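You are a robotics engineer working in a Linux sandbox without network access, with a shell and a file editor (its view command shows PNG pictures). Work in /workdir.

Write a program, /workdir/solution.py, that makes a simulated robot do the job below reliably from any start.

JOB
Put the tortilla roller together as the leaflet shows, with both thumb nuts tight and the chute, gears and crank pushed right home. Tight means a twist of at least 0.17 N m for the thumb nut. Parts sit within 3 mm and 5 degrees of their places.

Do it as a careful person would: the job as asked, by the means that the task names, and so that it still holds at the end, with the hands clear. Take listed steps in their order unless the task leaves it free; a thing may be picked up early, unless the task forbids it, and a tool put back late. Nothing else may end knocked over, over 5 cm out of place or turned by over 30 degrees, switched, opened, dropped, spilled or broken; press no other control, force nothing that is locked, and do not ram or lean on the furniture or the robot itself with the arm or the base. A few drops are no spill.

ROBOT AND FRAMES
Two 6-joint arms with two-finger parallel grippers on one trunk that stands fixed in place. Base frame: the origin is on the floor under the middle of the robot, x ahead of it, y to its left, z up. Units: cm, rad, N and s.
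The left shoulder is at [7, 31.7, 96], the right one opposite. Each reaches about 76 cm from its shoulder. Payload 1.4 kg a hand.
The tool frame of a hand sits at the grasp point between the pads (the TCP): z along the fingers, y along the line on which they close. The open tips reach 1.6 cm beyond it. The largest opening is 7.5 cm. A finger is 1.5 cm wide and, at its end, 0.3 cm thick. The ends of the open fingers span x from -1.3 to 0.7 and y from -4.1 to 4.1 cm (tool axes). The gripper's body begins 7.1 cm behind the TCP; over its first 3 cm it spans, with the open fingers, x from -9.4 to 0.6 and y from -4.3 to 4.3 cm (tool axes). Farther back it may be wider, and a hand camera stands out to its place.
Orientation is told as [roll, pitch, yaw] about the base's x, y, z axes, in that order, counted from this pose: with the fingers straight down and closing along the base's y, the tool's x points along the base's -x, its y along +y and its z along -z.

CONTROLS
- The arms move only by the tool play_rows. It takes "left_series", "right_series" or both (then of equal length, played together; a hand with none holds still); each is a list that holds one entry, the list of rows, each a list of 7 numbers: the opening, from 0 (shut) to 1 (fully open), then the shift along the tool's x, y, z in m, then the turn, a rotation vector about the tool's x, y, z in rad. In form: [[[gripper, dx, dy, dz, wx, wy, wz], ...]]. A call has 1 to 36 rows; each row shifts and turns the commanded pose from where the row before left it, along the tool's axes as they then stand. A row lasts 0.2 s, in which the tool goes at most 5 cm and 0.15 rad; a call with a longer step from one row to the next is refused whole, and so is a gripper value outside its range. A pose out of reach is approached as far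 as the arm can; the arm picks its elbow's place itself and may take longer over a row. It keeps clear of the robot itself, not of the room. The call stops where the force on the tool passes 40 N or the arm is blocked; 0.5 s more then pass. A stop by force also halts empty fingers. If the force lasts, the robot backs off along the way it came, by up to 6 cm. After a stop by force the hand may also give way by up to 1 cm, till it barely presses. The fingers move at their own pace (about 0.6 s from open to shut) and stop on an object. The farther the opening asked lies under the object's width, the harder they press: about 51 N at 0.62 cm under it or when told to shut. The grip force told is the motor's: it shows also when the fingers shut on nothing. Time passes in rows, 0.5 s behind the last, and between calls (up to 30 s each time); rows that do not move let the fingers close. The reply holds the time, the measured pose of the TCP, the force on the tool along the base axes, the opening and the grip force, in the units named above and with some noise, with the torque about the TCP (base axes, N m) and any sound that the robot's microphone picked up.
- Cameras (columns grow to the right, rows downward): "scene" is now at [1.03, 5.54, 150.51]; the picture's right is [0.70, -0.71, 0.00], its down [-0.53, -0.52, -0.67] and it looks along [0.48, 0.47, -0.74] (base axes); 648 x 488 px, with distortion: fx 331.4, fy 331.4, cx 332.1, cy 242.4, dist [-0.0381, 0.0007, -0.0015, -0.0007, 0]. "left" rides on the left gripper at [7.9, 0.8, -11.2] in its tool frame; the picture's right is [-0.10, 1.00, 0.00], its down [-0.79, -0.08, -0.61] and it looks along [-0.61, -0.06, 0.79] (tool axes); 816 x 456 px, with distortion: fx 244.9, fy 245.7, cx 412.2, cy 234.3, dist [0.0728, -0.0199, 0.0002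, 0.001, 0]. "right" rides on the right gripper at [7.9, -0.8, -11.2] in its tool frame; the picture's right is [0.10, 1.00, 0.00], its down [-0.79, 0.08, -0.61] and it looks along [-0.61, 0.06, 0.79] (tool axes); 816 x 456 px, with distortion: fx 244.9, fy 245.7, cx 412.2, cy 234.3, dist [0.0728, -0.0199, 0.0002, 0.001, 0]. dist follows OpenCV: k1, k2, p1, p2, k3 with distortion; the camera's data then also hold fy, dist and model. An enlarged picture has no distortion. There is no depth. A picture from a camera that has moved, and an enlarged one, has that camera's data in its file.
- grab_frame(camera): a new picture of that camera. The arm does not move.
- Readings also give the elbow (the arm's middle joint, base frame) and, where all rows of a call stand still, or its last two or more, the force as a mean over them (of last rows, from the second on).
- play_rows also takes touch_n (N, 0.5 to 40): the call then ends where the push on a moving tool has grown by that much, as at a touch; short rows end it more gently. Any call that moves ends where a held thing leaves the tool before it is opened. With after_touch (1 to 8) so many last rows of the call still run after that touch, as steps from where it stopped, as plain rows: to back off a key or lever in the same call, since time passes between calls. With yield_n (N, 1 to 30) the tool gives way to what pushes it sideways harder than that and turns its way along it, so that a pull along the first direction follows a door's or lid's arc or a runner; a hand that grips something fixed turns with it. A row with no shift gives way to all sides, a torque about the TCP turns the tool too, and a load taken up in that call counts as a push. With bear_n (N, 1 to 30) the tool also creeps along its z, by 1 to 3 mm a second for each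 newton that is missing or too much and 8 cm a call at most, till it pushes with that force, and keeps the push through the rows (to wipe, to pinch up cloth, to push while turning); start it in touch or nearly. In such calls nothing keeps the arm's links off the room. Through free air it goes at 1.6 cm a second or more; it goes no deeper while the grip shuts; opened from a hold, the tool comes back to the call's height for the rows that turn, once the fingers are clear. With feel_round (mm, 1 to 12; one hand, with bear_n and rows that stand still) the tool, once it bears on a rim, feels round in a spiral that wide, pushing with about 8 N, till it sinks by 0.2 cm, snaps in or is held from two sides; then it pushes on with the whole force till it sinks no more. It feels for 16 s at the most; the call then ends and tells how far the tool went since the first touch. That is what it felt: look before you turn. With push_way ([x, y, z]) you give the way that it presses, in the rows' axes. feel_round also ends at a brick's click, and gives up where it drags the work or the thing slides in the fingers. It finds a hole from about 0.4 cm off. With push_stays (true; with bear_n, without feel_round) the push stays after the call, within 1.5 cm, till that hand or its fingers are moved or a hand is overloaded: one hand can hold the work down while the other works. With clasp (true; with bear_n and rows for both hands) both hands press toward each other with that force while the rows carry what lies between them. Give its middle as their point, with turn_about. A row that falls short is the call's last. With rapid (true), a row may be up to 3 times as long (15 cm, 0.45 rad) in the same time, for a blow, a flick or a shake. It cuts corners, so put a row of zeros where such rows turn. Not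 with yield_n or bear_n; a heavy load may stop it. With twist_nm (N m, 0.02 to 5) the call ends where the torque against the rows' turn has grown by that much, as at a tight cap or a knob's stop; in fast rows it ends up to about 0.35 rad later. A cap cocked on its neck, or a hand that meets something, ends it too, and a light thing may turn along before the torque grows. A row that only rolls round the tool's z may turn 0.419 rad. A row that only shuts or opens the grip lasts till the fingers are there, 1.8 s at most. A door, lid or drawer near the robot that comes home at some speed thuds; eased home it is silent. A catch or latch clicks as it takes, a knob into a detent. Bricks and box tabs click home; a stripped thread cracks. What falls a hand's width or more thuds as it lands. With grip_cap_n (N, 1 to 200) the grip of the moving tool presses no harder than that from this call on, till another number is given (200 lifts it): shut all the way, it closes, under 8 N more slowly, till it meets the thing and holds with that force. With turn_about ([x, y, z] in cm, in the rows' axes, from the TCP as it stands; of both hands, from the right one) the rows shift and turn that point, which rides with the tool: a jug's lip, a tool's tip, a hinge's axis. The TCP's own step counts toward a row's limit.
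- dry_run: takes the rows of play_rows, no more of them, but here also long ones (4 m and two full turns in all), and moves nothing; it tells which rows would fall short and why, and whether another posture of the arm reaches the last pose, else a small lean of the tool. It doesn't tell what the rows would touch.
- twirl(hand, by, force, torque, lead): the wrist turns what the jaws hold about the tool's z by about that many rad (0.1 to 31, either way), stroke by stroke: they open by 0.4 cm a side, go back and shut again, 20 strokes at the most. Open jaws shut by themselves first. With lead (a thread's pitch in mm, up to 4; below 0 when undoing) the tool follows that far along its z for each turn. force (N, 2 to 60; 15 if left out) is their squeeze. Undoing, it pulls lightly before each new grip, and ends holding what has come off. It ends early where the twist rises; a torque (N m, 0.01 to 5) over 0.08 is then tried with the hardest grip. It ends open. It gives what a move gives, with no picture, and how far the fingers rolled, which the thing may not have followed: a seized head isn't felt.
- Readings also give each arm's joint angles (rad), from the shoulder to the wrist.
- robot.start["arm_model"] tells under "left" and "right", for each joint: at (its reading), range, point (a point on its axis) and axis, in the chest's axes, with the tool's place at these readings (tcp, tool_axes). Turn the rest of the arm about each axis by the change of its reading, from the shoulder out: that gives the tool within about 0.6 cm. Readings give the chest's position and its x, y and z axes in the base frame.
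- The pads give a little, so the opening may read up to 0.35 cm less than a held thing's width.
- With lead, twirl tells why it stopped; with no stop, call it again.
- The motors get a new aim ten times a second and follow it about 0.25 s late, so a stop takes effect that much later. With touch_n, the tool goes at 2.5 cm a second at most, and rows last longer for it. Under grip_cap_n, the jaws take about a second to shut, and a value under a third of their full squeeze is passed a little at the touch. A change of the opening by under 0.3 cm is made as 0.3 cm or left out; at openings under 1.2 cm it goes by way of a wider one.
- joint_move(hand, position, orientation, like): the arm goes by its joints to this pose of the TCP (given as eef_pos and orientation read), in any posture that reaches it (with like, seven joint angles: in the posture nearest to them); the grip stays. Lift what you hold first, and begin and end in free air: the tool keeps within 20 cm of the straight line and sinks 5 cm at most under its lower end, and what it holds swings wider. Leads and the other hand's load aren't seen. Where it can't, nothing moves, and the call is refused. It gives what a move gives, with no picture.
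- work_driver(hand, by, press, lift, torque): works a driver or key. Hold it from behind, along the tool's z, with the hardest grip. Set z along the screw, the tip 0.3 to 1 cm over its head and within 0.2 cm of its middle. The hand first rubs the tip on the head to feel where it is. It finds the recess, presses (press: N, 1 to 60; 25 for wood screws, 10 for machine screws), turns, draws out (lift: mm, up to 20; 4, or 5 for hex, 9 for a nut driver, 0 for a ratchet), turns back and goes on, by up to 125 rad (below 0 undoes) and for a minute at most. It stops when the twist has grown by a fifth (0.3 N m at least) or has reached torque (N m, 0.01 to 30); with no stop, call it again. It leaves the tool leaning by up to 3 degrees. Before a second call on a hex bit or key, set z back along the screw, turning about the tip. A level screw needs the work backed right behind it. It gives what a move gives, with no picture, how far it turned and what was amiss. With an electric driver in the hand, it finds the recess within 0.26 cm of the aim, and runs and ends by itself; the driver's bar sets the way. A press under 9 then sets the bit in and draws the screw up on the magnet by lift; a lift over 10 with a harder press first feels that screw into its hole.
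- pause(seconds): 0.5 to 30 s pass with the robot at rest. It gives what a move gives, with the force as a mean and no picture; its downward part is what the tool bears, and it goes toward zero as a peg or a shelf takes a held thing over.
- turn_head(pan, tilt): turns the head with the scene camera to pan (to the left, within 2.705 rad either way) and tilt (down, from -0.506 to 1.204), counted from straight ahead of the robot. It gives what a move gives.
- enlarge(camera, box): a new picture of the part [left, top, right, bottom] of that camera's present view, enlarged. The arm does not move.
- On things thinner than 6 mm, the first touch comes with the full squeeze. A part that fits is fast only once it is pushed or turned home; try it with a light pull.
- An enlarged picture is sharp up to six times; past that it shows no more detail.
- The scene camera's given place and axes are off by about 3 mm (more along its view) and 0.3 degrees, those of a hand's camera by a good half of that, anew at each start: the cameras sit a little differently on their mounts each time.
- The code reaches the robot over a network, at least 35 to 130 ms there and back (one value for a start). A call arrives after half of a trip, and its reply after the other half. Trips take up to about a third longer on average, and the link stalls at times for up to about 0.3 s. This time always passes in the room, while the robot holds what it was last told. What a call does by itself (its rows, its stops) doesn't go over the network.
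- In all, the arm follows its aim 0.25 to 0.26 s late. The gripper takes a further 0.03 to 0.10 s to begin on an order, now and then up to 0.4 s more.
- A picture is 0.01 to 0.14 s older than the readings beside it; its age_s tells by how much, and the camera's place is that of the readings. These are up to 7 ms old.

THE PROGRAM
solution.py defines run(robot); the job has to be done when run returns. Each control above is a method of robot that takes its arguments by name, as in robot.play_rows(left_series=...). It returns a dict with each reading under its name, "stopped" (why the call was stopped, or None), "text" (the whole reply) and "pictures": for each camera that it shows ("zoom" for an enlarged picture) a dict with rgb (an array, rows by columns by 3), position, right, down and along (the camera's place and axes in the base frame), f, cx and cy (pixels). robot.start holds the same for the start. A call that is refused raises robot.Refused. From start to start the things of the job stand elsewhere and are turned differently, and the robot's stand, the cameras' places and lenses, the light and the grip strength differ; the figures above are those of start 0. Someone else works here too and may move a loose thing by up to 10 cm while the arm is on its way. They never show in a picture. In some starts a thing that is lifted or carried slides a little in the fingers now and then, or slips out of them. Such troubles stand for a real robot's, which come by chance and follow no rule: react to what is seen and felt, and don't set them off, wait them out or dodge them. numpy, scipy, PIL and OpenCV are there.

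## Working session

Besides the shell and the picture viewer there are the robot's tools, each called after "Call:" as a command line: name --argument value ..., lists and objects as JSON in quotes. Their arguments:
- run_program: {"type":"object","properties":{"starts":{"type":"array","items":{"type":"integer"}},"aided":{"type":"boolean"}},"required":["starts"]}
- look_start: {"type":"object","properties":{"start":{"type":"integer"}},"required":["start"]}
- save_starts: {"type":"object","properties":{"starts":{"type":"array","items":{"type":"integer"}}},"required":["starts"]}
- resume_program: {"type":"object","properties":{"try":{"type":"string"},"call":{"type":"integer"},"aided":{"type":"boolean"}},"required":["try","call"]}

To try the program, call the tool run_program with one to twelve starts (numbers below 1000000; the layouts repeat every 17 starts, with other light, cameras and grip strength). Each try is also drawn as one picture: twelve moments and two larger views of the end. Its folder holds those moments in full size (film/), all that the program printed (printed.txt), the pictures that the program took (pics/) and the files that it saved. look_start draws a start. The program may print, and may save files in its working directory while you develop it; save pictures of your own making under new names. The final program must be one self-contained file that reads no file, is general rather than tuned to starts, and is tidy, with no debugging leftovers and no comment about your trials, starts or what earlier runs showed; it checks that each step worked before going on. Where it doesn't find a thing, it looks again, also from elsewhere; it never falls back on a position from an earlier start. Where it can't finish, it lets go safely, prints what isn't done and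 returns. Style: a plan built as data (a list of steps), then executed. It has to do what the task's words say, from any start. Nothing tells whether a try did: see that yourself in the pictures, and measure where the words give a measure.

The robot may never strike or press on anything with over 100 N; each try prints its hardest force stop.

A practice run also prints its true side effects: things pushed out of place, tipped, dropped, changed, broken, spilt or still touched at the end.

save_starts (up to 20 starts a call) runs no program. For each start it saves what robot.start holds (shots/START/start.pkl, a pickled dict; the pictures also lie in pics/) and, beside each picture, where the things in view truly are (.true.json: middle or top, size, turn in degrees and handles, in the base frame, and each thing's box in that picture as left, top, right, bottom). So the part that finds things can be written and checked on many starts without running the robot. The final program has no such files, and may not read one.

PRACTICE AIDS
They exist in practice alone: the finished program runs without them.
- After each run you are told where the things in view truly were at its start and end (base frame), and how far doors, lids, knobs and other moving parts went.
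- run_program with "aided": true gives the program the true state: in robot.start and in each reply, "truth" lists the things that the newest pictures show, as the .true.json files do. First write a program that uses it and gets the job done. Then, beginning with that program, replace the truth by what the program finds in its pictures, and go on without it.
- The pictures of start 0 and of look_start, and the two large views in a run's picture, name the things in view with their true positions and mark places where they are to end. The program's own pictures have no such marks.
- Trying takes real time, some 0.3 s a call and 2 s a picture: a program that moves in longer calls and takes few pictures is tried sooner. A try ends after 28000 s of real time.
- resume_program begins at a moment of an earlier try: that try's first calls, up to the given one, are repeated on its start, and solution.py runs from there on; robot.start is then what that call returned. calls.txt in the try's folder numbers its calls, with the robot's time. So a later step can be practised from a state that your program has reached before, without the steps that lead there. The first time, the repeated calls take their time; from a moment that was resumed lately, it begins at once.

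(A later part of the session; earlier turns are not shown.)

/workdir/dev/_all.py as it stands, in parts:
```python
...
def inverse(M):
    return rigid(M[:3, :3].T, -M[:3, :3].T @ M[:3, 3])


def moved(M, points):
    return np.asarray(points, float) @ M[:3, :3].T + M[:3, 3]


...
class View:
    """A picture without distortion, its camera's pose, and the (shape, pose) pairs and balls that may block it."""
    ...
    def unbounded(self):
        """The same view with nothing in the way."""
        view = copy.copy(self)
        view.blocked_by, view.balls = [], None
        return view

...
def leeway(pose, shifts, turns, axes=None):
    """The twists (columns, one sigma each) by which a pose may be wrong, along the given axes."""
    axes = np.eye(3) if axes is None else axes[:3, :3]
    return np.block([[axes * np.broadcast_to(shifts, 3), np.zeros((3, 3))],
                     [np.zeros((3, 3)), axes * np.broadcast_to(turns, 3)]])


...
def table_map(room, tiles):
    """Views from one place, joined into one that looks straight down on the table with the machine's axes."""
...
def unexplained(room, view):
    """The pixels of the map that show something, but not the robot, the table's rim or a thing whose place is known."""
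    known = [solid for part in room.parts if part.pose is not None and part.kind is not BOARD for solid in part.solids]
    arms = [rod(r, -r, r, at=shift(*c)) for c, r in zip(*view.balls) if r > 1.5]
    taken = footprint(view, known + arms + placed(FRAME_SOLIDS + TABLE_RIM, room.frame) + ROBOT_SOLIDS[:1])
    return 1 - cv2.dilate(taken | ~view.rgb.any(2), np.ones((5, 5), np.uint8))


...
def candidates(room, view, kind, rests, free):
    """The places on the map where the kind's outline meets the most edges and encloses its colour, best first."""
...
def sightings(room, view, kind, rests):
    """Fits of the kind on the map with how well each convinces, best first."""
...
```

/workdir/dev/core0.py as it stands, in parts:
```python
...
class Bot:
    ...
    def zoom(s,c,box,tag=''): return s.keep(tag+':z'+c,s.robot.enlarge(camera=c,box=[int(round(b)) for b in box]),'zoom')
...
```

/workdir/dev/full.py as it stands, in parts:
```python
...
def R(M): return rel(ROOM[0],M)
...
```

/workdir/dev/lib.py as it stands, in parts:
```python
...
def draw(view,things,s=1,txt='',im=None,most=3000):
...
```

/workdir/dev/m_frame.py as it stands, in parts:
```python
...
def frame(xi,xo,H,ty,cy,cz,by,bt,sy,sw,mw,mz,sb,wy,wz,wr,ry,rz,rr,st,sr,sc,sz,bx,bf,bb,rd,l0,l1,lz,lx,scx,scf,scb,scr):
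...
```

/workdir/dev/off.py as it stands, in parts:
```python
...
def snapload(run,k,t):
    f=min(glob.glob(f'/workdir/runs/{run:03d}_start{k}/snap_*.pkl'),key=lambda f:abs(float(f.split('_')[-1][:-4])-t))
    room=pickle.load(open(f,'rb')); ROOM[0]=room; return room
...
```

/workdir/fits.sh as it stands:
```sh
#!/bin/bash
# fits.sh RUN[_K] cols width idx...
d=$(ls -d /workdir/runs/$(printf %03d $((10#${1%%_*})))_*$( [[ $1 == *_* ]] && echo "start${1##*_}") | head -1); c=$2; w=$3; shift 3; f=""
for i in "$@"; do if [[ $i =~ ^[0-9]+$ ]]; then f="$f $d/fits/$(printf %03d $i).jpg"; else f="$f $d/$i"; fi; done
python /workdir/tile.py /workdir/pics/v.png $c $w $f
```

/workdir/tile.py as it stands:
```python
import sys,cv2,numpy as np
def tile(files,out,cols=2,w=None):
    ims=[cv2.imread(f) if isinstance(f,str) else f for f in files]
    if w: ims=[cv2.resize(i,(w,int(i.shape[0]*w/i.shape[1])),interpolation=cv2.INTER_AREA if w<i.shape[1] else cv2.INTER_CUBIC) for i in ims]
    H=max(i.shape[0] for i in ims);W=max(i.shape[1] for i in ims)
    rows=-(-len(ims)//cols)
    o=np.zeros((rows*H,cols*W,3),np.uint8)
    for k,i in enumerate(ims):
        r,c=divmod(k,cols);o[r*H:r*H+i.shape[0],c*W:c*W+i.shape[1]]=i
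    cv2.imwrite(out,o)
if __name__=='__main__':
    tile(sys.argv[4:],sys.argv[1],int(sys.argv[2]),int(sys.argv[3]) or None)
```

```bash
cd /workdir; cat src/j_find.py
```

```text
# ---------------------------------------------------------------- finding things

TABLE_LOW, TABLE_HIGH = np.array([-46.0, -25.0]), np.array([47.0, 32.0])
TABLE_SPOTS = level(np.stack(np.meshgrid(*map(np.arange, TABLE_LOW, TABLE_HIGH, (3, 3))), -1).reshape(-1, 2), 1)
SPOT_WEIGHTS = np.where(TABLE_SPOTS[:, 1] < 20, 1, 0.2)
MACHINE_SPOTS = skin([box((-12, -10, 0), (12, 10, 14))], 6)
MAP_LOW, MAP_HIGH, MAP_SCALE = TABLE_LOW - 4, TABLE_HIGH + (9, 4), 12
HIDING_SPOTS = np.array([(x, y, 0) for y in (14, -10) for x in (0, -24, 24)])
SEARCH_ORDER = [(LEAFLET,), (BOARD,), (CHUTE,), (HOPPER,), (PLAIN, FORMING), (CRANK,), (BAR,), (GEAR,), (NUT,)]
CONVINCING = {BOARD: 0.3, NUT: 0.68, GEAR: 0.5}
TABLE_RIM = [box((-60, -40, 0), (-46, 60, 0.01)), box((47, -40, 0), (48, 60, 0.01)), box((-60, -40, 0), (60, -24.6, 0.01))]
PARKS = np.array([(swing, *folded, 0, 0) for swing in np.arange(-4, 5) * 0.3
                  for folded in ((-0.66, 2.0, 1.4), (-0.4, 1.95, 1.42), (-0.1, 1.7, 1.4), (0.24, 1.26, 1.14))])
FOLDED = np.array([0, -0.4, 1.95, 1.42, 0, 0])


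def find_frame(view):
    """The frame's pose, tried at each of the largest green patches, or None."""
    green = cv2.dilate((view.paint('green') > 0.5).astype(np.uint8), np.ones((5, 5), np.uint8))
    _, _, patches, middles = cv2.connectedComponentsWithStats(green)
    fits = []
    for k in np.argsort(-patches[1:, 4])[:3] + 1:
        spot = view.on_plane(middles[k], TABLE + 5)
        for yaw in np.arctan2(spot[1], spot[0]) + np.arange(-150, -29, 10) * DEG:
            guess = shift(spot[0], spot[1], TABLE) @ turn(Z, yaw)
            fits.append(Fit(FRAME, guess, [view], leeway(guess, (4, 4, 0.1), (0.002, 0.002, 0.08)), most=250))
    best = max(fits, key=lambda fit: fit.match * min(fit.count, 200), default=None)
    return best.pose if best and best.match > 0.35 and best.count > 60 else None


def register(room, doubt=0.6, more=np.zeros((0, 3))):
    """Corrects the scene camera's pose by what it sees of the frame. Returns the view, or None."""
    view = room.scene(np.vstack([moved(room.frame, corners((-11, -10, 0), (11, 10, 14))), more]))
    fit = Fit(FRAME, room.frame, [view], leeway(room.frame, doubt, np.array([0.01, 0.01, 0.035]) * doubt), most=1200)
    if fit.match < 0.55 or fit.count < 200:
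        return None
    room.head.correct(room.frame @ inverse(fit.pose))
    view.pose = room.frame @ inverse(fit.pose) @ view.pose
    return view


def locate_frame(room):
    """Finds the frame in the scene camera's picture; if it doesn't show, folds the arms away and looks around."""
    head = room.head
    for bearing in (None, 0, 0.8, -0.8, 0.4, -0.4):
        if bearing is not None:
            for arm in room.arms:
                arm.home = FOLDED
            park(room)
            head.face(np.array([55 * np.cos(bearing), 55 * np.sin(bearing), TABLE]))
        head.lens.balls = room.arm_balls()
        room.frame = find_frame(head.lens)
        if room.frame is not None:
            room.frame[:3] = (shift(*room.frame[:2, 3], TABLE) @ turn(Z, heading(room.frame)))[:3]
            head.face(room.frame[:3, 3])
            clear_the_view(room, TABLE_SPOTS, SPOT_WEIGHTS)
            if register(room):
                return
            room.frame = None
    raise Trouble('the frame is nowhere to be seen')


def hidden_by(room, arm, angles, spots):
    eye = room.head.lens.pose[:3, 3]
    centres, radii = arm.silhouette(angles, arm.opening)
    return behind_balls(spots - eye, centres - eye, radii + 1.5)


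def clear_the_view(room, spots, weights):
    """Parks each arm, as folded as may be, where it hides the least of these spots. Returns which are still hidden."""
    spots = moved(room.frame, spots)
    for arm, other in (room.arms, room.arms[::-1]):
        free = PARKS[clearance(arm, PARKS, WIDEST, room.obstacles(arm), far=5) > 4]
        prices = [(weights * hidden_by(room, arm, angles, spots)).sum() + norm(angles - FOLDED - 0.6 * arm.side * np.eye(6)[0]) for angles in free]
        if len(free):
            arm.home = free[np.argmin(prices)]
            park(room, other)
    return np.any([hidden_by(room, arm, arm.angles, spots) for arm in room.arms], axis=0)


def table_map(room, tiles):
    """Views from one place, joined into one that looks straight down on the table with the machine's axes."""
    eye = tiles[0].pose[:3, 3]
    nadir = moved(inverse(room.frame), eye)
    lens = {'f': MAP_SCALE * nadir[2], 'cx': (nadir[0] - MAP_LOW[0]) * MAP_SCALE, 'cy': (MAP_HIGH[1] - nadir[1]) * MAP_SCALE}
    columns, rows = np.meshgrid(*map(np.arange, (MAP_HIGH - MAP_LOW) * MAP_SCALE))
    points = moved(room.frame, np.stack([MAP_LOW[0] + columns / MAP_SCALE, MAP_HIGH[1] - rows / MAP_SCALE, 0 * rows], -1))
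    total, weight = 0, 1e-6
    for tile in tiles:
        pixels = np.clip(tile.project(points), -9, 9999).astype(np.float32)
        inside = np.clip(np.minimum(pixels, tile.size - 1 - pixels).min(-1, keepdims=True), 0, 30)
        total, weight = total + inside * cv2.remap(tile.rgb, pixels, None, cv2.INTER_CUBIC), weight + inside
    return View({'rgb': np.uint8(total / weight), **lens}, rigid(room.frame[:3, :3] * [1, -1, -1], eye))


def map_from_head(room):
    register(room)
    xs, ys = np.linspace(MAP_LOW[0], MAP_HIGH[0], 4), np.linspace(MAP_LOW[1], MAP_HIGH[1], 3)
    view = table_map(room, [room.head.look(moved(room.frame, corners((x0 - 1, y0 - 1, 0), (x1 + 1, y1 + 1, 0))))
                            for x0, x1 in zip(xs, xs[1:]) for y0, y1 in zip(ys, ys[1:])])
    view.balls = room.arm_balls()
    return view


def map_from_hand(room, spot):
    """A map of the table round this spot, as a hand's camera sees it from as steeply above as it gets."""
    arm = look_from(room, moved(room.frame, spot), lambda ways: -8 * ways[:, 2], (30, 36))
    sight(room, arm)
    view = table_map(room, [arm.look(moved(room.frame, spot + corners((-18, -18, 0), (18, 18, 0))))])
    view.balls = np.zeros((0, 3)), np.zeros(0)
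    return view


def footprint(view, solids):
    """The pixels that these solids cover."""
    mask = np.zeros(view.size[::-1], np.uint8)
    for solid in solids:
        cv2.fillConvexPoly(mask, cv2.convexHull(np.int32(np.round(view.project(skin([solid], 50 if not solid[2] else 2))))), 1)
    return mask


def unexplained(room, view):
    """The pixels of the map that show something, but not the robot, the table's rim or a thing whose place is known."""
    known = [solid for part in room.parts if part.pose is not None and part.kind is not BOARD for solid in part.solids]
    arms = [rod(r, -r, r, at=shift(*c)) for c, r in zip(*view.balls) if r > 1.5]
    taken = footprint(view, known + arms + placed(FRAME_SOLIDS + TABLE_RIM, room.frame) + ROBOT_SOLIDS[:1])
    return 1 - cv2.dilate(taken | ~view.rgb.any(2), np.ones((5, 5), np.uint8))


def lying(kind, rests):
    """The unlike ways in which a thing can lie: each of its rests at close enough headings."""
    for rest in rests:
        same = 2 if kind.axle is not None else sum((rest @ M @ inverse(rest))[2, 2] > 0.99 for M in kind.alike)
        on_end = kind.axle is not None and abs(rest[2, :3] @ kind.axle) > 0.9
        half = 0.01 if on_end else 0.55 if kind is LEAFLET else np.pi / same
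        for yaw in np.arange(-half, half, min(1.1 / min(kind.size, 16), 0.26)):
            yield turn(Z, yaw) @ rest


def candidates(room, view, kind, rests, free):
    """The places on the map where the kind's outline meets the most edges and encloses its colour, best first."""
    shape, edges = (GEAR_BLANK, view.stencil('gold', 0.7 * MAP_SCALE)) if kind is GEAR else (kind.shape, view)
    step, cell = (2 if kind.size < 3 else 3 if kind.size < 10 else 4), 16
    span, border = cell * MAP_SCALE // step + 1, 60 * MAP_SCALE // step
    free, colour = (cv2.resize(np.float32(image), None, fx=1 / step, fy=1 / step, interpolation=cv2.INTER_AREA)
                    for image in (free, cv2.blur(view.paint(kind.colour), (7, 7))))
    maps = [np.pad(edges.edge_maps(step, paint)[:, 1:-1, 1:-1] * free, ((0, 0), (border,) * 2, (border,) * 2)) for paint in shape.paints]
    colour, found = np.pad(colour, border), []

    def windows(pixels):
        cells = np.floor((np.clip(pixels, -500, view.size + 500) + 0.5) / step).astype(int) + border - span // 2
        return [(slice(row, row + span), slice(column, column + span)) for column, row in cells]

    spots = [(x, 20) for x in (-8, 8)] if kind is LEAFLET else [(x, y) for x in range(-40, 41, cell) for y in range(-17, 16, cell)]
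    for x, y in spots:
        for pose in lying(kind, rests):
            pose = room.frame @ shift(x, y) @ pose
            outline = Outline(shape, pose, view.unbounded(), 200)
            if len(outline.points) < 10:
                continue
            score = np.mean([maps[paint][way][window] for paint, way, window in zip(outline.painted, outline.ways, windows(outline.pixels))], 0)
            score *= 0.2 + np.mean([colour[window] for window in windows(view.project(moved(pose, kind.core)))], 0)
            centre = moved(pose, kind.middle)
            for _ in range(2):
                row, column = np.unravel_index(score.argmax(), score.shape)
                there = view.on_plane(view.project(centre) + (np.array([column, row]) - span // 2) * step, centre[2])
                found.append((score[row, column], shift(*there - centre) @ pose))
                cv2.circle(score, (int(column), int(row)), 2 * MAP_SCALE // step, 0, -1)
    chosen = []
    for score, pose in sorted(found, key=lambda entry: -entry[0])[:200]:
        if sum(norm(moved(pose, kind.middle) - moved(other, kind.middle)) < 1.5 for _, other in chosen) < 3:
            chosen.append((score, pose))
    return chosen[:15]


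def set_down(room, view, kind, pose):
    """The pose that looks the same in the view, with the thing resting on the board or on the table."""
    centre = moved(pose, kind.middle)
    height = centre[2] - moved(pose, kind.skin)[:, 2].min() + room.ground(centre)
    return shift(*view.on_plane(view.project(centre), height) - centre) @ pose


def sightings(room, view, kind, rests):
    """Fits of the kind on the map with how well each convinces, best first."""
    free, found = unexplained(room, view), []
    view.blocked_by = room.sights([room.board]) + [(FRAME, room.frame)]
    for score, pose in candidates(room, view, kind, rests, free):
        pose = set_down(room, view, kind, pose)
        fit = fit_lying(kind, pose, view, (0.4, 0.4, 0.01), 0.06, 280)
        columns, rows = np.clip(view.project(moved(fit.pose, kind.core)).astype(int), 0, view.size - 1).T
        colour = np.average(cv2.blur(view.paint(kind.colour), (7, 7))[rows, columns], weights=free[rows, columns] + 0.01)
        found.append((fit.match * (0.5 + 0.5 * colour) * (min(score / 0.12, 1) * min(0.1 + 2 * free[rows, columns].mean(), 1)) ** 0.5, fit))
    return sorted(found, key=lambda entry: -entry[0])


def look_for(room, view, kinds, leniency):
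    """Gives the missing parts of these kinds, which look alike on the map, the places that convince."""
    missing = [part for part in room.parts if part.kind in kinds and part.pose is None]
    if not missing:
        return
    kind, poses = kinds[0], []
    rests = kind.rests if kind in (CRANK, GEAR) or any(part.tumbled for part in missing) else kind.rests[:1]
    missed = [spot for part in missing for spot in part.missed_at]
    found = [(score * 0.85 ** sum(norm(moved(fit.pose, kind.middle) - spot) < 1 for spot in missed), fit.pose)
             for score, fit in sightings(room, view, kind, rests)]
    for score, pose in sorted(found, key=lambda entry: -entry[0]):
        apart = all(norm(moved(pose, kind.middle) - moved(other, kind.middle)) > 2.1 for other in poses)
        if score > leniency * CONVINCING.get(kind, 0.57) and apart and len(poses) < len(missing):
            poses.append(pose)
    if kind is PLAIN:
        def shade(pose):
            return np.median(view.smooth.sum(2)[footprint(view, [rod(1.7, -6, 6, at=pose @ ALONG_X)]) > 0])

        poses.sort(key=shade, reverse=True)
        if len(poses) == 1 and shade(poses[0]) < 1.07 * np.median(view.smooth.sum(2)):
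            missing.reverse()
        poses = [right_way_round(part.kind, pose, view) for part, pose in zip(missing, poses)]
    for part, pose in zip(missing, poses):
        part.pose = pose


def search(room, view, leniency=1.0):
    """Looks on this map for all that is missing. Tells whether all parts are found by now."""
    missing = [part for part in room.parts if part.pose is None and len(part.kind.grips)]
    for kinds in SEARCH_ORDER:
        look_for(room, view, kinds, leniency)
    for part in missing:
        if part.pose is None:
            part.tumbled = True
        else:
            part.pose = set_down(room, view, part.kind, part.pose)
    return all(part.pose is not None for part in missing)


def scan(room):
    """Finds all loose things. Where one doesn't show, looks again with the arms parked elsewhere, and then from the hands."""
    unseen = clear_the_view(room, TABLE_SPOTS, SPOT_WEIGHTS)
    for part in room.parts:
        part.pose, part.perched = part.pose if part.slot or part.perched else None, False
    if search(room, map_from_head(room)) and room.board.pose is not None:
        return
    clear_the_view(room, TABLE_SPOTS, SPOT_WEIGHTS * np.where(unseen, 1, 0.03))
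    if search(room, map_from_head(room), 0.9) or not room.hands:
        return
    for spot in HIDING_SPOTS:
        with contextlib.suppress(Trouble):
            if search(room, map_from_hand(room, spot), 1.1):
                return


def survey(room):
    scan(room)
    clear_the_view(room, MACHINE_SPOTS, 0.2)
```

```bash
cd /workdir; ./fits.sh 45_0 2 900 end.png map12.jpg map20.jpg map182.jpg map185.jpg map194.jpg
```

```text
(no output)
```

View /workdir/pics/v.png

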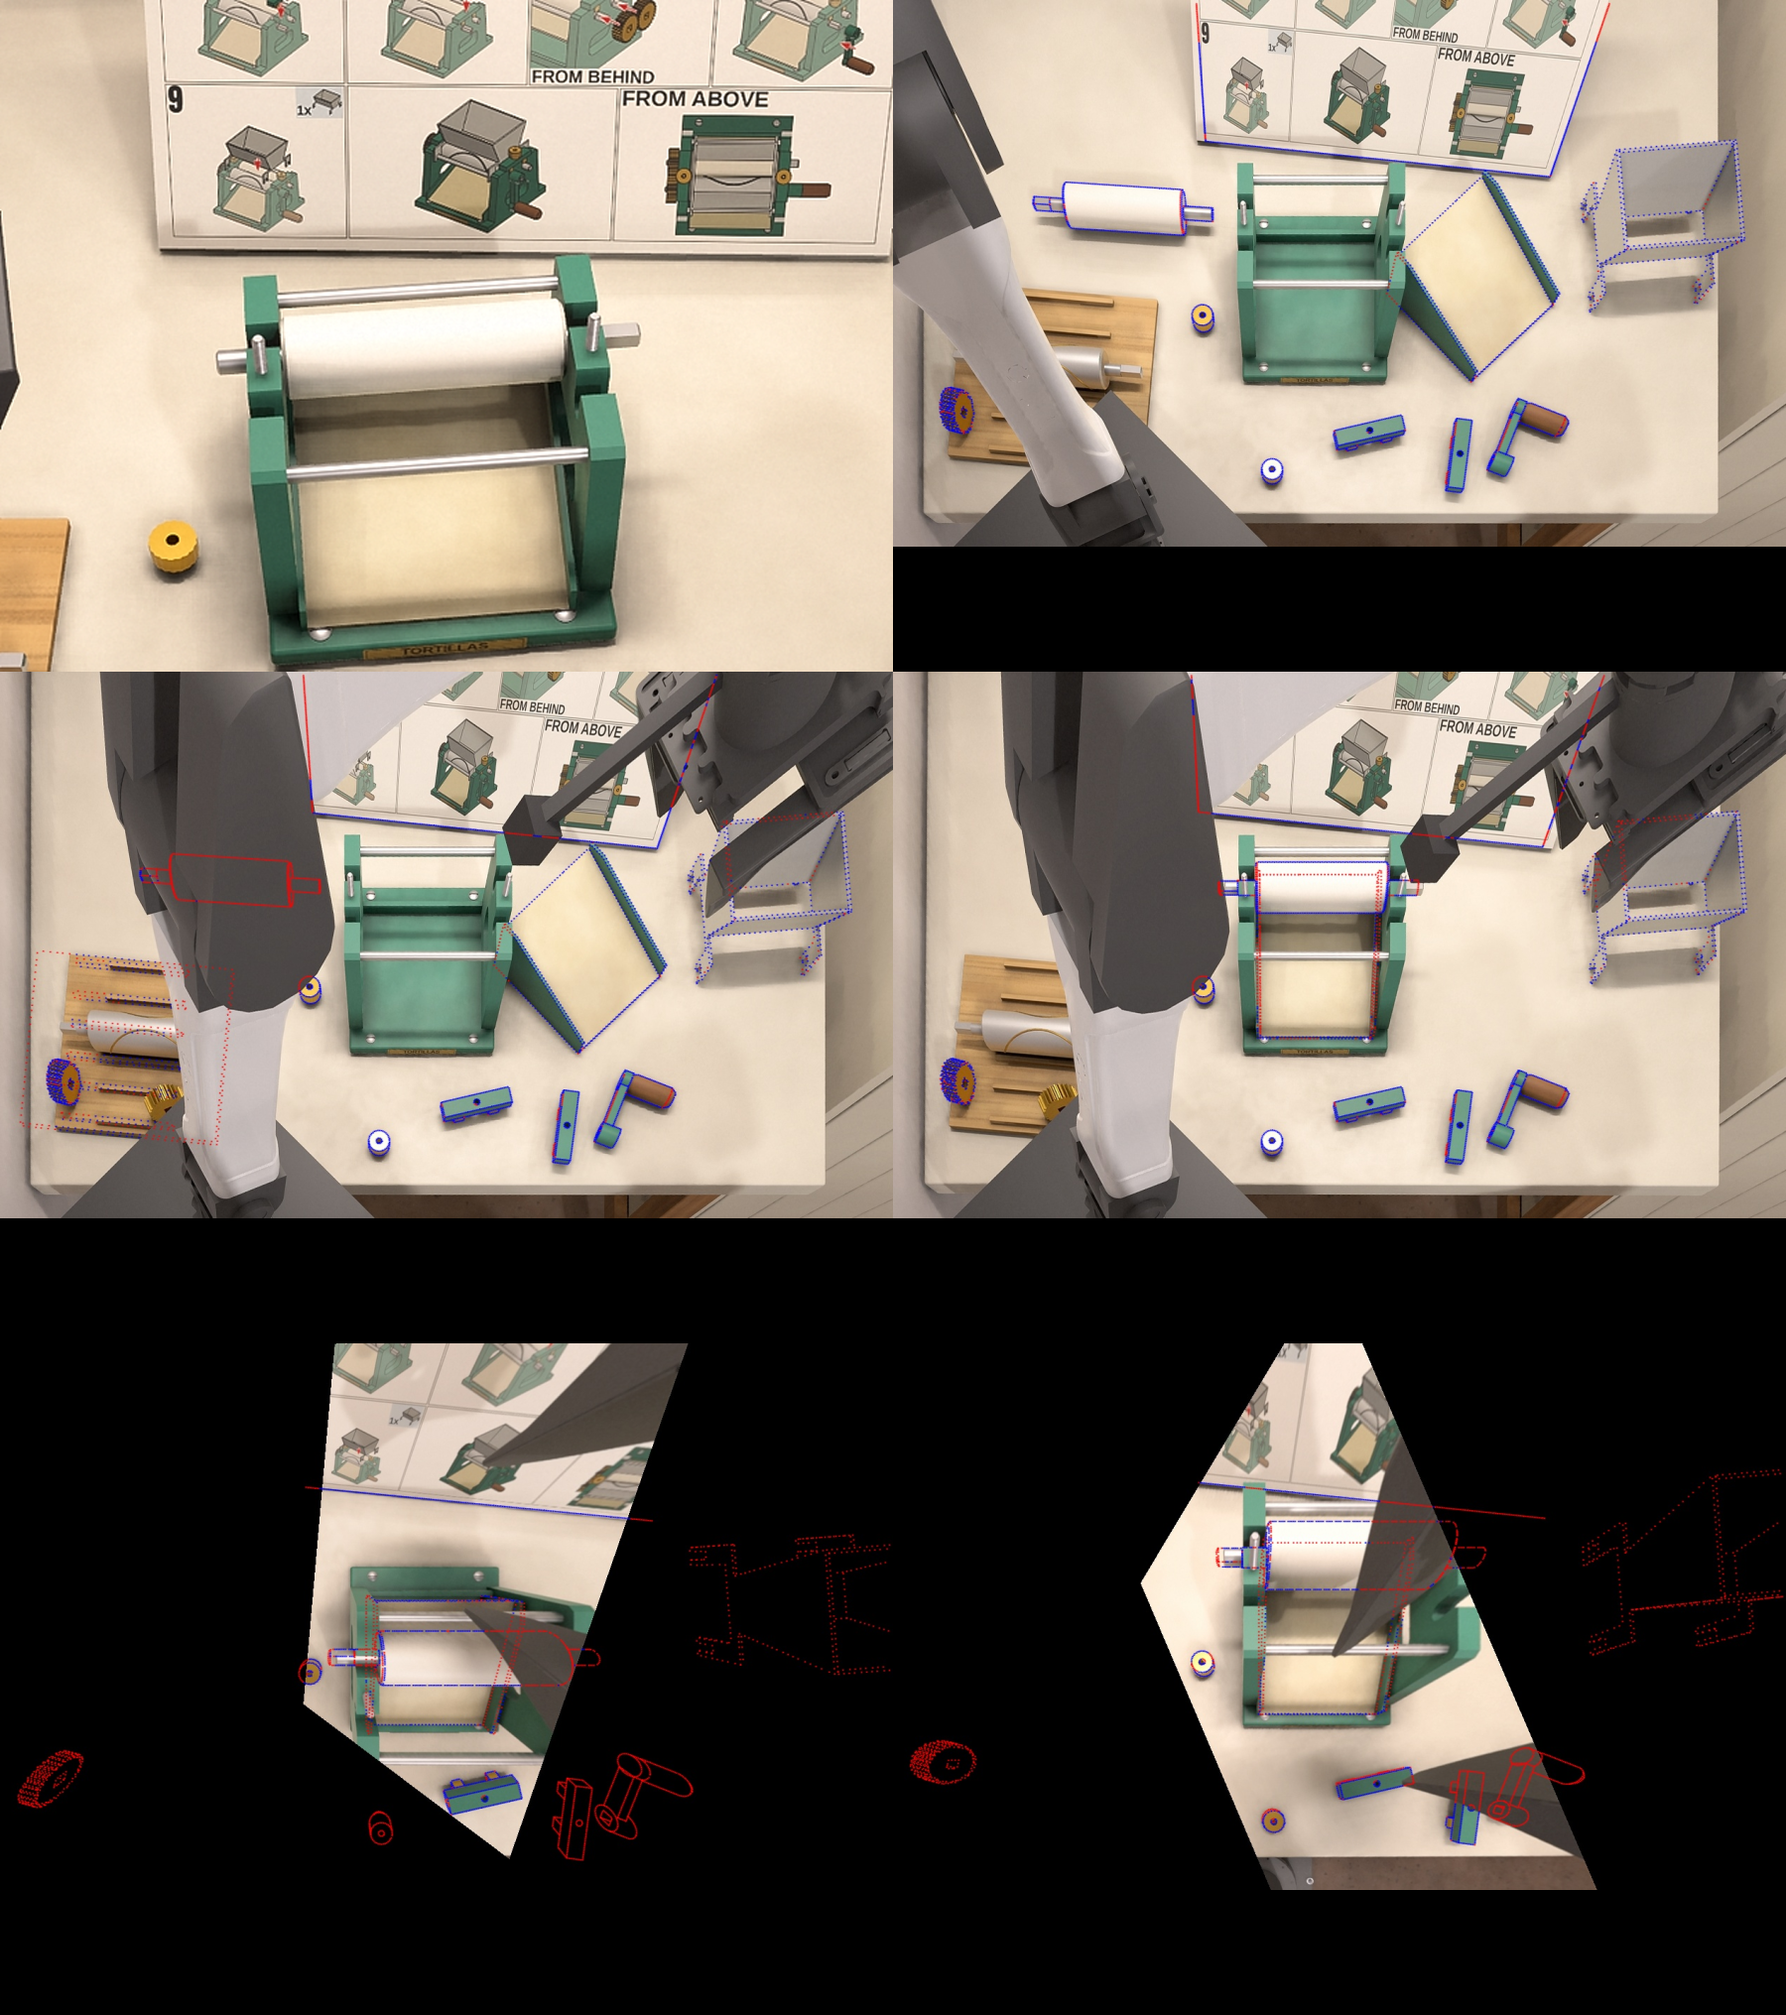

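```bash
cd /workdir; ./fits.sh 45_0 2 800 87 88 map188.jpg map191.jpg map197.jpg map200.jpg; grep -n 'def look' -A22 src/e_arm.py | head -70
```

```text
156:    def look(self, points, least=0.17):
157-        camera = self.pose @ self.mount
158-        self.lens.pose = camera
159-        picture = self.link.call('enlarge', camera=self.name, box=zoom_box(self.lens, points, least))['pictures']['zoom']
160-        return View(picture, camera, [(hand_shape(self.opening), self.pose)])
161-
162-    def check_mount(self):
163-        """Finds how the camera sits, from the fingers that it sees."""
164-        fingers = hand_shape(self.opening, with_body=False)
165-        view = self.look(moved(self.pose, corners((-3, -5.5, -5), (1, 5.5, 3))))
166-        view.pose, view.blocked_by = self.mount, []
167-        fit = Fit(fingers, np.eye(4), [view], leeway(np.eye(4), 0.18, 0.003))
168-        if fit.match > 0.4:
169-            self.mount = inverse(fit.pose) @ self.mount
170-
171-    def camera_rates(self, errors, pivot):
172-        """How the camera's pose changes, as a twist about the pivot, with each error."""
173-        reading = self.reading
174-        back = inverse(self.true_pose(reading, errors))
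175-        changes = [self.true_pose(reading, errors + step) @ back for step in np.diag(self.SIZES) * 0.01]
176-        return np.array([np.concatenate([moved(M, pivot) - pivot, turn_of(M)]) for M in changes]).T / (self.SIZES * 0.01)
177-
178-    def doubt(self, pivot):
--
290:    def look(self, points, least=0.17):
291-        picture = self.link.call('enlarge', camera='scene', box=zoom_box(self.lens, points, least))['pictures']['zoom']
292-        return View(picture, self.correction @ camera_pose(picture))
```

View /workdir/pics/v.png

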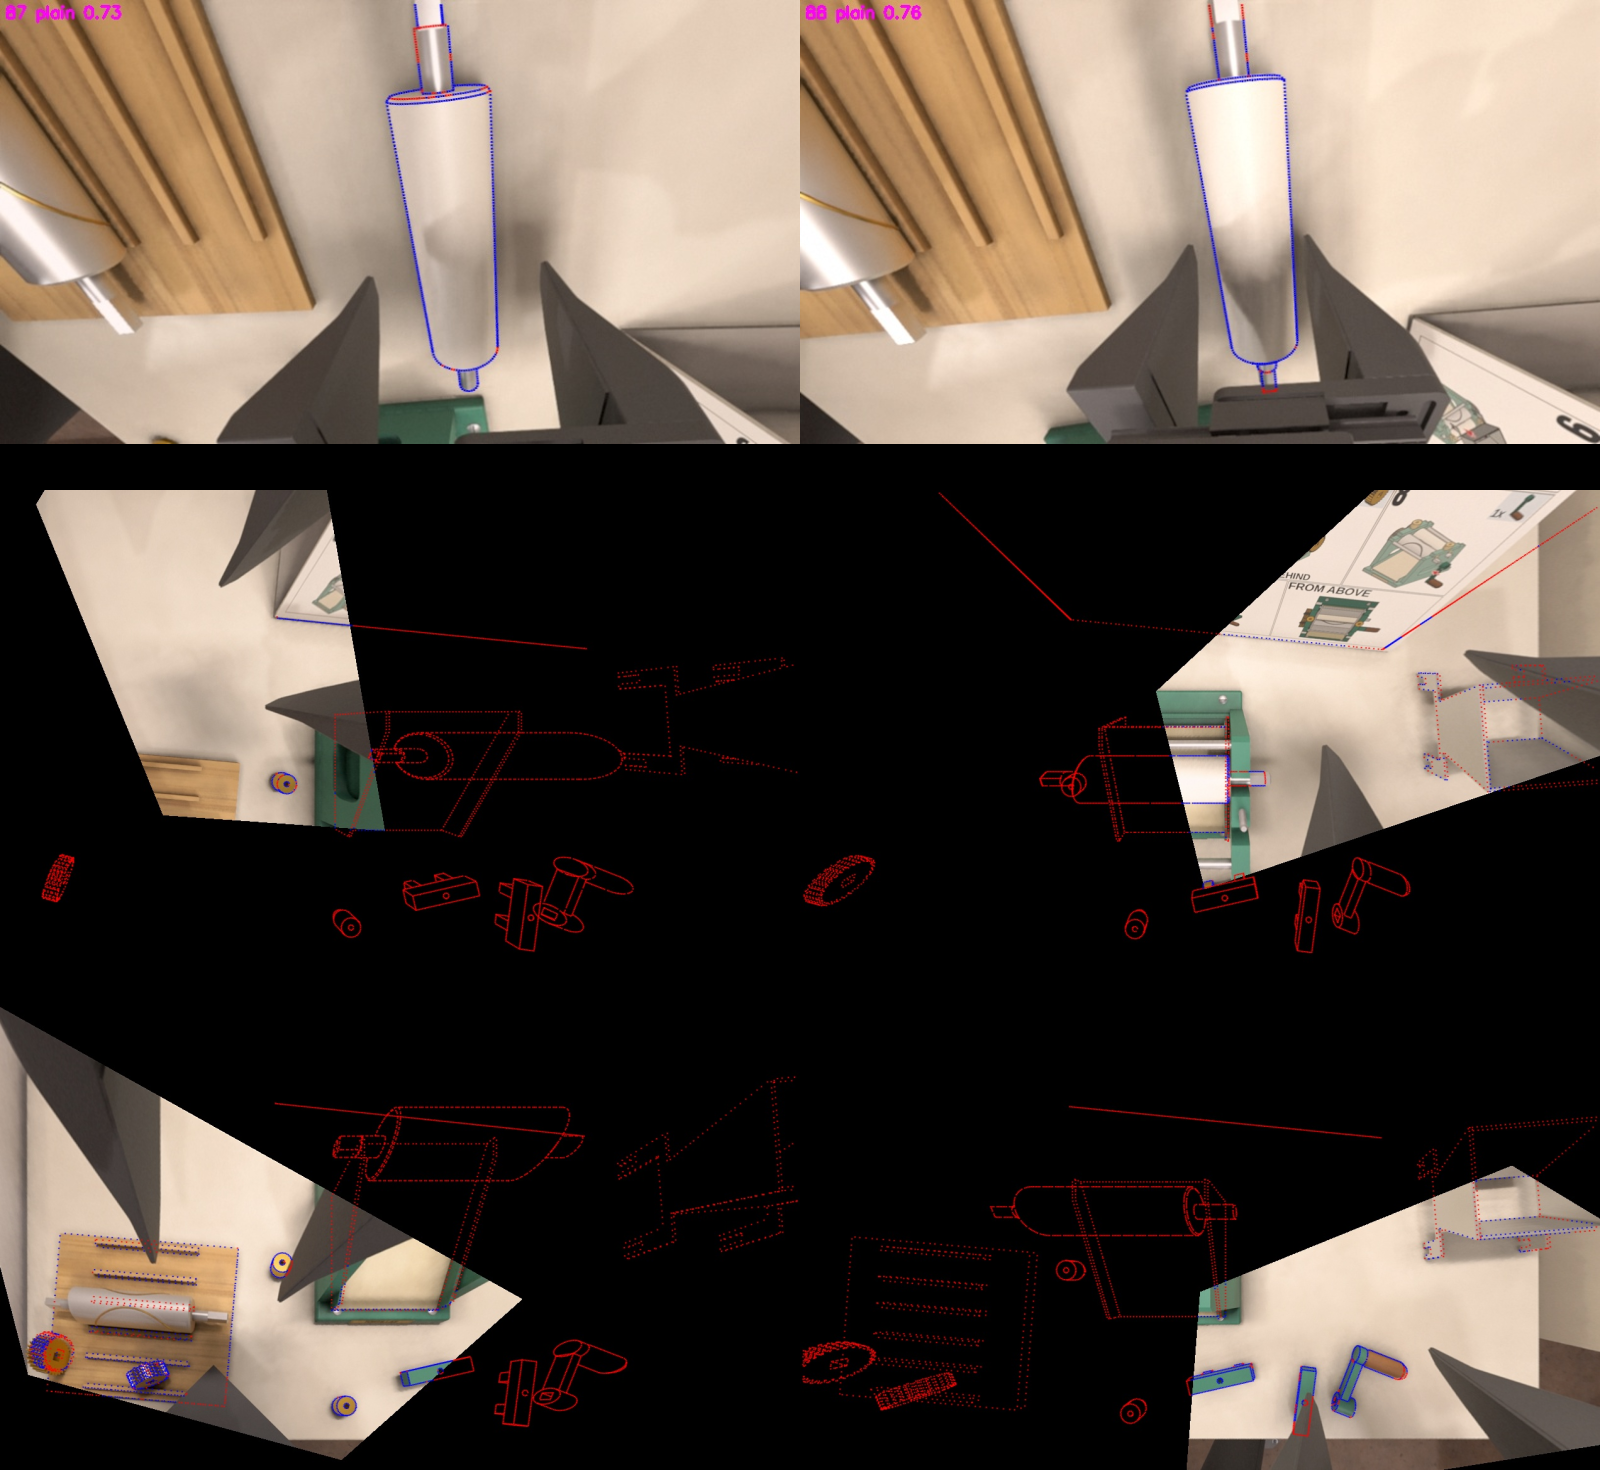

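```bash
cd /workdir; cat dev/off.py; ls runs/045_start0/pics | tail -12; cat runs/045_start0/pics/197*.json | head -c 600; sed -n 1,60p dev/run.py
```

```text
from full import *
def snapload(run,k,t):
    f=min(glob.glob(f'/workdir/runs/{run:03d}_start{k}/snap_*.pkl'),key=lambda f:abs(float(f.split('_')[-1][:-4])-t))
    room=pickle.load(open(f,'rb')); ROOM[0]=room; return room
def closest(room,arm,angles,opening,without=(),n=4,load=None):
    c,r=arm.balls(angles,opening); out=[]
    if load is not None: c=moved(links(arm.side,angles)[-1],load); r=np.zeros(len(c))
    groups={'robot':ROBOT_SOLIDS,'worktop':placed(WORKTOP,room.frame),'frame':placed(FRAME_SOLIDS,room.frame),**{f'{p.kind.name}{i}':p.solids for i,p in enumerate(room.parts) if p.pose is not None and p not in without},**{o.name:o.solids() for o in room.arms if o is not arm}}
    for g,s in groups.items():
        d=Obstacles(s).distance(c,9.)-r; k=d.argmin(); out.append((round(d[k],2),g,k,(HAND[k,:4].round(1).tolist() if k<len(HAND) and load is None else ''),moved(inverse(room.frame),c[k]).round(1).tolist()))
    for o in sorted(out)[:n]: print('   ',o)
225_zoom.json
225_zoom.png
226_zoom.json
226_zoom.png
229_zoom.json
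229_zoom.png
230_zoom.json
230_zoom.png
232_scene.json
232_scene.png
233_zoom.json
233_zoom.png
{"position": [0.98, 4.68, 149.65], "right": [0.6423, -0.7664, 0.0], "down": [-0.6228, -0.522, -0.5828], "along": [0.4467, 0.3743, -0.8126], "f": 1250.5, "cx": 243.7, "cy": 77.1, "age_s": 0.035}"""dev harness: the real sources + logging"""
from lib import *
import lib, os, traceback
LOG=[]; N=[0]
_fit=Fit.__init__
def fit_logged(self,shape,guess,views,doubt,*a,**k):
    t=time.process_time(); _fit(self,shape,guess,views,doubt,*a,**k); t=time.process_time()-t
    if k.get('most',700)<300: return
    name=next((x.name.split()[0] for x in vars(lib).values() if isinstance(x,Kind) and x.shape is shape),'frame' if shape is FRAME else 'other')
    tw=doubt@self.state; N[0]+=1
    print(f'   fit#{N[0]} {name} m={self.match:.2f} w={self.weakest:.2f} n={self.count} d={tw[:3].round(2)} {(tw[3:]/DEG).round(1)} {t:.1f}s')
    os.makedirs('fits',exist_ok=True); cv2.imwrite(f'fits/{N[0]:03d}.jpg',draw(views[0],[(shape,self.pose)],txt=f'{N[0]} {name} {self.match:.2f}',most=900))
Fit.__init__=fit_logged
_learn=Arm.learn
def learn_logged(self,pose,spread,pivot):
    LOG.append(dict(arm=self.name,reading=self.reading,pose=pose,spread=spread,pivot=pivot,before=self.pose,opening=self.opening,t=self.link.readings['time'])); _learn(self,pose,spread,pivot)
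Arm.learn=learn_logged
TIMES=[]; SPENT=collections.Counter(); _call=Link.call; VERB=[0]; CALLS=[0]
def call_logged(self,control,**a):
    t=time.time(); t0=self.readings['time']; r=_call(self,control,**a); CALLS[0]+=1; SPENT[control]+=time.time()-t; SPENT['n_'+control]+=1; TIMES.append((control,time.time()-t,self.readings['time']-t0,list(r.get('pictures',{})),list(a)))
    if control not in('enlarge','grab_frame') and (VERB[0] or r['stopped']):
        h='right' if 'right_series' in a or a.get('hand')=='right' else 'left'
        print(f"   call{CALLS[0]} {h} {({k:v for k,v in a.items() if 'series' not in k and k!='push_way'})} p={r[h+'_eef_pos']} f={r[h+'_wrist_force']} tq={r[h+'_wrist_torque']} o={r[h+'_opening']} g={r[h+'_gripper_force']} {(r['stopped'] or '')[:(70 if 'feel_round' not in a else 400)]}",'')
    odd=[l for l in r['text'].split('\n') if not l.startswith(('time','left joints','right joints','left_','right_','chest','head','stopped')) and 'so far' not in l] if control not in('enlarge','grab_frame','turn_head') else []
    if odd: print('   NOTE',CALLS[0],odd)
    return r
Link.call=call_logged
KINDS={'tortilla chute':CHUTE,'plain roller':PLAIN,'forming roller':FORMING,'bearing bar':BAR,'roller gear':GEAR,'roller crank':CRANK,'dough hopper':HOPPER,'thumb nut':NUT}
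def true_pose(t):
    k=KINDS[t['name']]; R=turn(Z,t['yaw']*DEG)@turn(X,(90 if k is CRANK else -t['tilt'])*DEG)
    return shift(*t['centre'])@R@shift(*-k.middle)
def rel(room,M):
    A=inverse(room.frame)@M; return f'{A[:3,3].round(2)} {(turn_of(A)/DEG).round(1)}'
def snap(room,name='state'):
    """so that resume_program can go on from here"""
    link=room.link; robot=link.robot; link.robot=None; pickle.dump(room,open(f'{name}.pkl','wb')); link.robot=robot; print(f'== snap {name} after call {CALLS[0]}')
def unsnap(robot,run,name):
    room=pickle.load(open(glob.glob(f'/workdir/runs/{int(run):03d}_*/{name}.pkl')[0],'rb')); room.link.robot=robot; room.link.readings.update(robot.start)
    for a in room.arms: a.ways=getattr(a,'ways',np.zeros(6))
    for p in room.parts: p.kind=next(k for k in KINDS.values() if k.name==p.kind.name)
    return room
def photo(room,pts,name,least=.17):
    lens=View(room.link.call('grab_frame',camera='scene')['pictures']['scene'])
    p=room.link.call('enlarge',camera='scene',box=zoom_box(lens,pts,least))['pictures']['zoom']; cv2.imwrite(name+'.png',p['rgb'][:,:,::-1]); return View(p)
def guarded(f):
    def run(robot):
        try: f(robot)
        except Exception: traceback.print_exc(file=sys.stdout)
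        pickle.dump(LOG,open('learn.pkl','wb'))
    return run
import core0,json
def setup(robot,k=1,F=(54.87,7.56,-89.9)):
    room=Room(Link(robot)); room.frame=shift(*F[:2],74)@turn(Z,F[2]*DEG)
    room.parts=[Part(KINDS[t['name']],true_pose(t)) for t in json.load(open(f'/workdir/shots/{k}/pics/000_scene.true.json'))['things'] if t['name'] in KINDS]
    room.home={a.name:angles_for(a.side,core0.tool([24,30*a.side,101])) for a in room.arms}
    for a in room.arms: travel(room,a,room.home[a.name])
    room.head.face(room.frame[:3,3])
    v=room.scene(moved(room.frame,corners((-10,-10,0),(10,10,14)))); f=Fit(FRAME,room.frame,[v],leeway(room.frame,.4,.006)); room.head.correct(room.frame@inverse(f.pose))
    for a in room.arms:
        print(calibrate(room,a),a.errors[:14]); travel(room,a,room.home[a.name])
```

```bash
cd /workdir/dev; cat > t_map.py <<'E'
from off import *
import json
room=snapload(45,0,376)
def load(f):
    p=json.load(open(f)); p['rgb']=cv2.imread(f[:-5]+'.png')[:,:,::-1]; return p
fs=[f for f in sorted(glob.glob('/workdir/runs/045_start0/pics/2*zoom.json'))]
for f in fs:
    p=json.load(open(f)); print(f[-13:],moved(inverse(room.frame),np.array(p['position'])).round(1),p['f'])
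E
python t_map.py
```

```text
200_zoom.json [ -4.6 -55.3  75.6] 1457.7
203_zoom.json [ -4.6 -55.3  75.6] 1661.7
204_zoom.json [ -4.6 -55.3  75.6] 1165.8
205_zoom.json [ -4.6 -55.3  75.6] 1564.2
206_zoom.json [ -4.6 -55.3  75.6] 1245.3
207_zoom.json [ -4.6 -55.3  75.6] 1658.5
208_zoom.json [ -4.6 -55.3  75.6] 1143.4
209_zoom.json [ -4.6 -55.3  75.6] 1468.2
211_zoom.json [-9.3  8.6 28. ] 395.2
212_zoom.json [-9.3  8.6 28. ] 401.2
215_zoom.json [-29.3   4.7  28. ] 582.4
216_zoom.json [-29.3   4.7  28.1] 412.8
218_zoom.json [ 6.7 12.2 31.8] 337.1
219_zoom.json [ 6.7 12.3 31.8] 415.7
222_zoom.json [ -8.3 -14.6  28.4] 440.0
223_zoom.json [ -8.3 -14.6  28.4] 403.1
225_zoom.json [-19.5 -20.2  27.9] 555.3
226_zoom.json [-19.5 -20.2  27.9] 394.2
229_zoom.json [14.7 -3.9 27.6] 654.3
230_zoom.json [14.7 -3.9 27.6] 411.3
233_zoom.json [ -4.6 -55.3  75.6] 1308.4
```

```bash
cd /workdir/dev; cat > t_map.py <<'E'
from off import *
import json
room=snapload(45,0,376)
def load(f):
    p=json.load(open(f)); p['rgb']=cv2.imread(f[:-5]+'.png')[:,:,::-1]; return p
D='/workdir/runs/045_start0/pics/'
v=View(load(D+'225_zoom.json')); f=Fit(FRAME,room.frame,[v],leeway(room.frame,1.5,.06),most=1200); print(f.match)
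C=room.frame@inverse(f.pose)
v=View(load(D+'226_zoom.json')); v.pose=C@v.pose
m=table_map(room,[v]); m.balls=np.zeros((0,3)),np.zeros(0)
for p in room.parts: print(p.kind.name,None if p.pose is None else R(p.pose))
for kind in (PLAIN,FORMING):
    S=sightings(room,m,kind,kind.rests)
    for s,f in S[:4]: print(kind.name,round(s,2),round(f.match,2),R(f.pose))
cv2.imwrite('/workdir/pics/v.png',draw(m.unbounded(),[(FORMING.shape,S[0][1].pose)],most=500))
print([(round(s,3),R(p)) for s,p in candidates(room,m,FORMING,FORMING.rests,unexplained(room,m))[:4]])
E
python t_map.py
```

```text
   fit#1 frame m=0.39 w=0.32 n=956 d=[ 0.53  1.05 -0.35] [1.3 0.9 1.6] 0.4s
0.3882834388859385
leaflet [ 6.6  16.74  0.42] [-0.8  0.5 -5.4]
board [-30.84  -9.36   0.  ] [ 0.2 -0.1 -5. ]
chute [ 0.  -1.1  1.2] [0. 0. 0.]
hopper [38.66  5.87  0.04] [ 0.1 -0.3  4.5]
plain roller [0.  2.1 9.5] [19.6 -0.  -0. ]
forming roller None
crank [ 20.65 -19.23   1.1 ] [ 89.  -17.1 -16.6]
bar [  6.26 -16.18   0.01] [  0.1  -0.1 -77. ]
bar [ 16.69 -18.88   0.  ] [ 0.  -0.2 -7.4]
gear [-41.29 -13.85   2.  ] [  1.6  -0.1 -15.3]
gear [-29.32 -16.87   2.8 ] [  0.9  -0.7 -66.2]
nut [-13.07  -2.54   0.  ] [-0.  -0.  -6.4]
nut [ -5.05 -20.47   0.  ] [ 0.  -0.  -6.9]
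plain roller 0.31 0.31 [-30.2    9.29   2.  ] [ -0.8   0.8 -90. ]
plain roller 0.31 0.31 [-30.19   9.28   2.  ] [  1.3  -1.3 -90.1]
plain roller 0.3 0.3 [-30.2    9.36   2.  ] [ 0.7  0.9 90.2]
plain roller 0.29 0.29 [-38.02   7.64   2.  ] [  0.5   0.6 -54.7]
forming roller 0.31 0.31 [-30.19   9.31   2.  ] [  2.1  -2.2 -89.9]
forming roller 0.31 0.31 [-30.18   9.29   2.  ] [  0.4  -0.2 -89.8]
forming roller 0.31 0.31 [-30.18   9.32   2.  ] [ 1.   1.2 90. ]
forming roller 0.3 0.3 [-30.19   9.29   2.  ] [  1.8  -1.7 -89.9]
[(np.float32(0.149), '[-33.35  16.11   2.  ] [ 0.  0. 40.]'), (np.float32(0.149), '[-30.19   9.94   2.  ] [ -0.  -0. -90.]'), (np.float32(0.148), '[-29.89   8.7    2.  ] [  0.    0.  -86.1]'), (np.float32(0.147), '[-35.82  19.51   2.  ] [ 0.  0. 40.]')]
```

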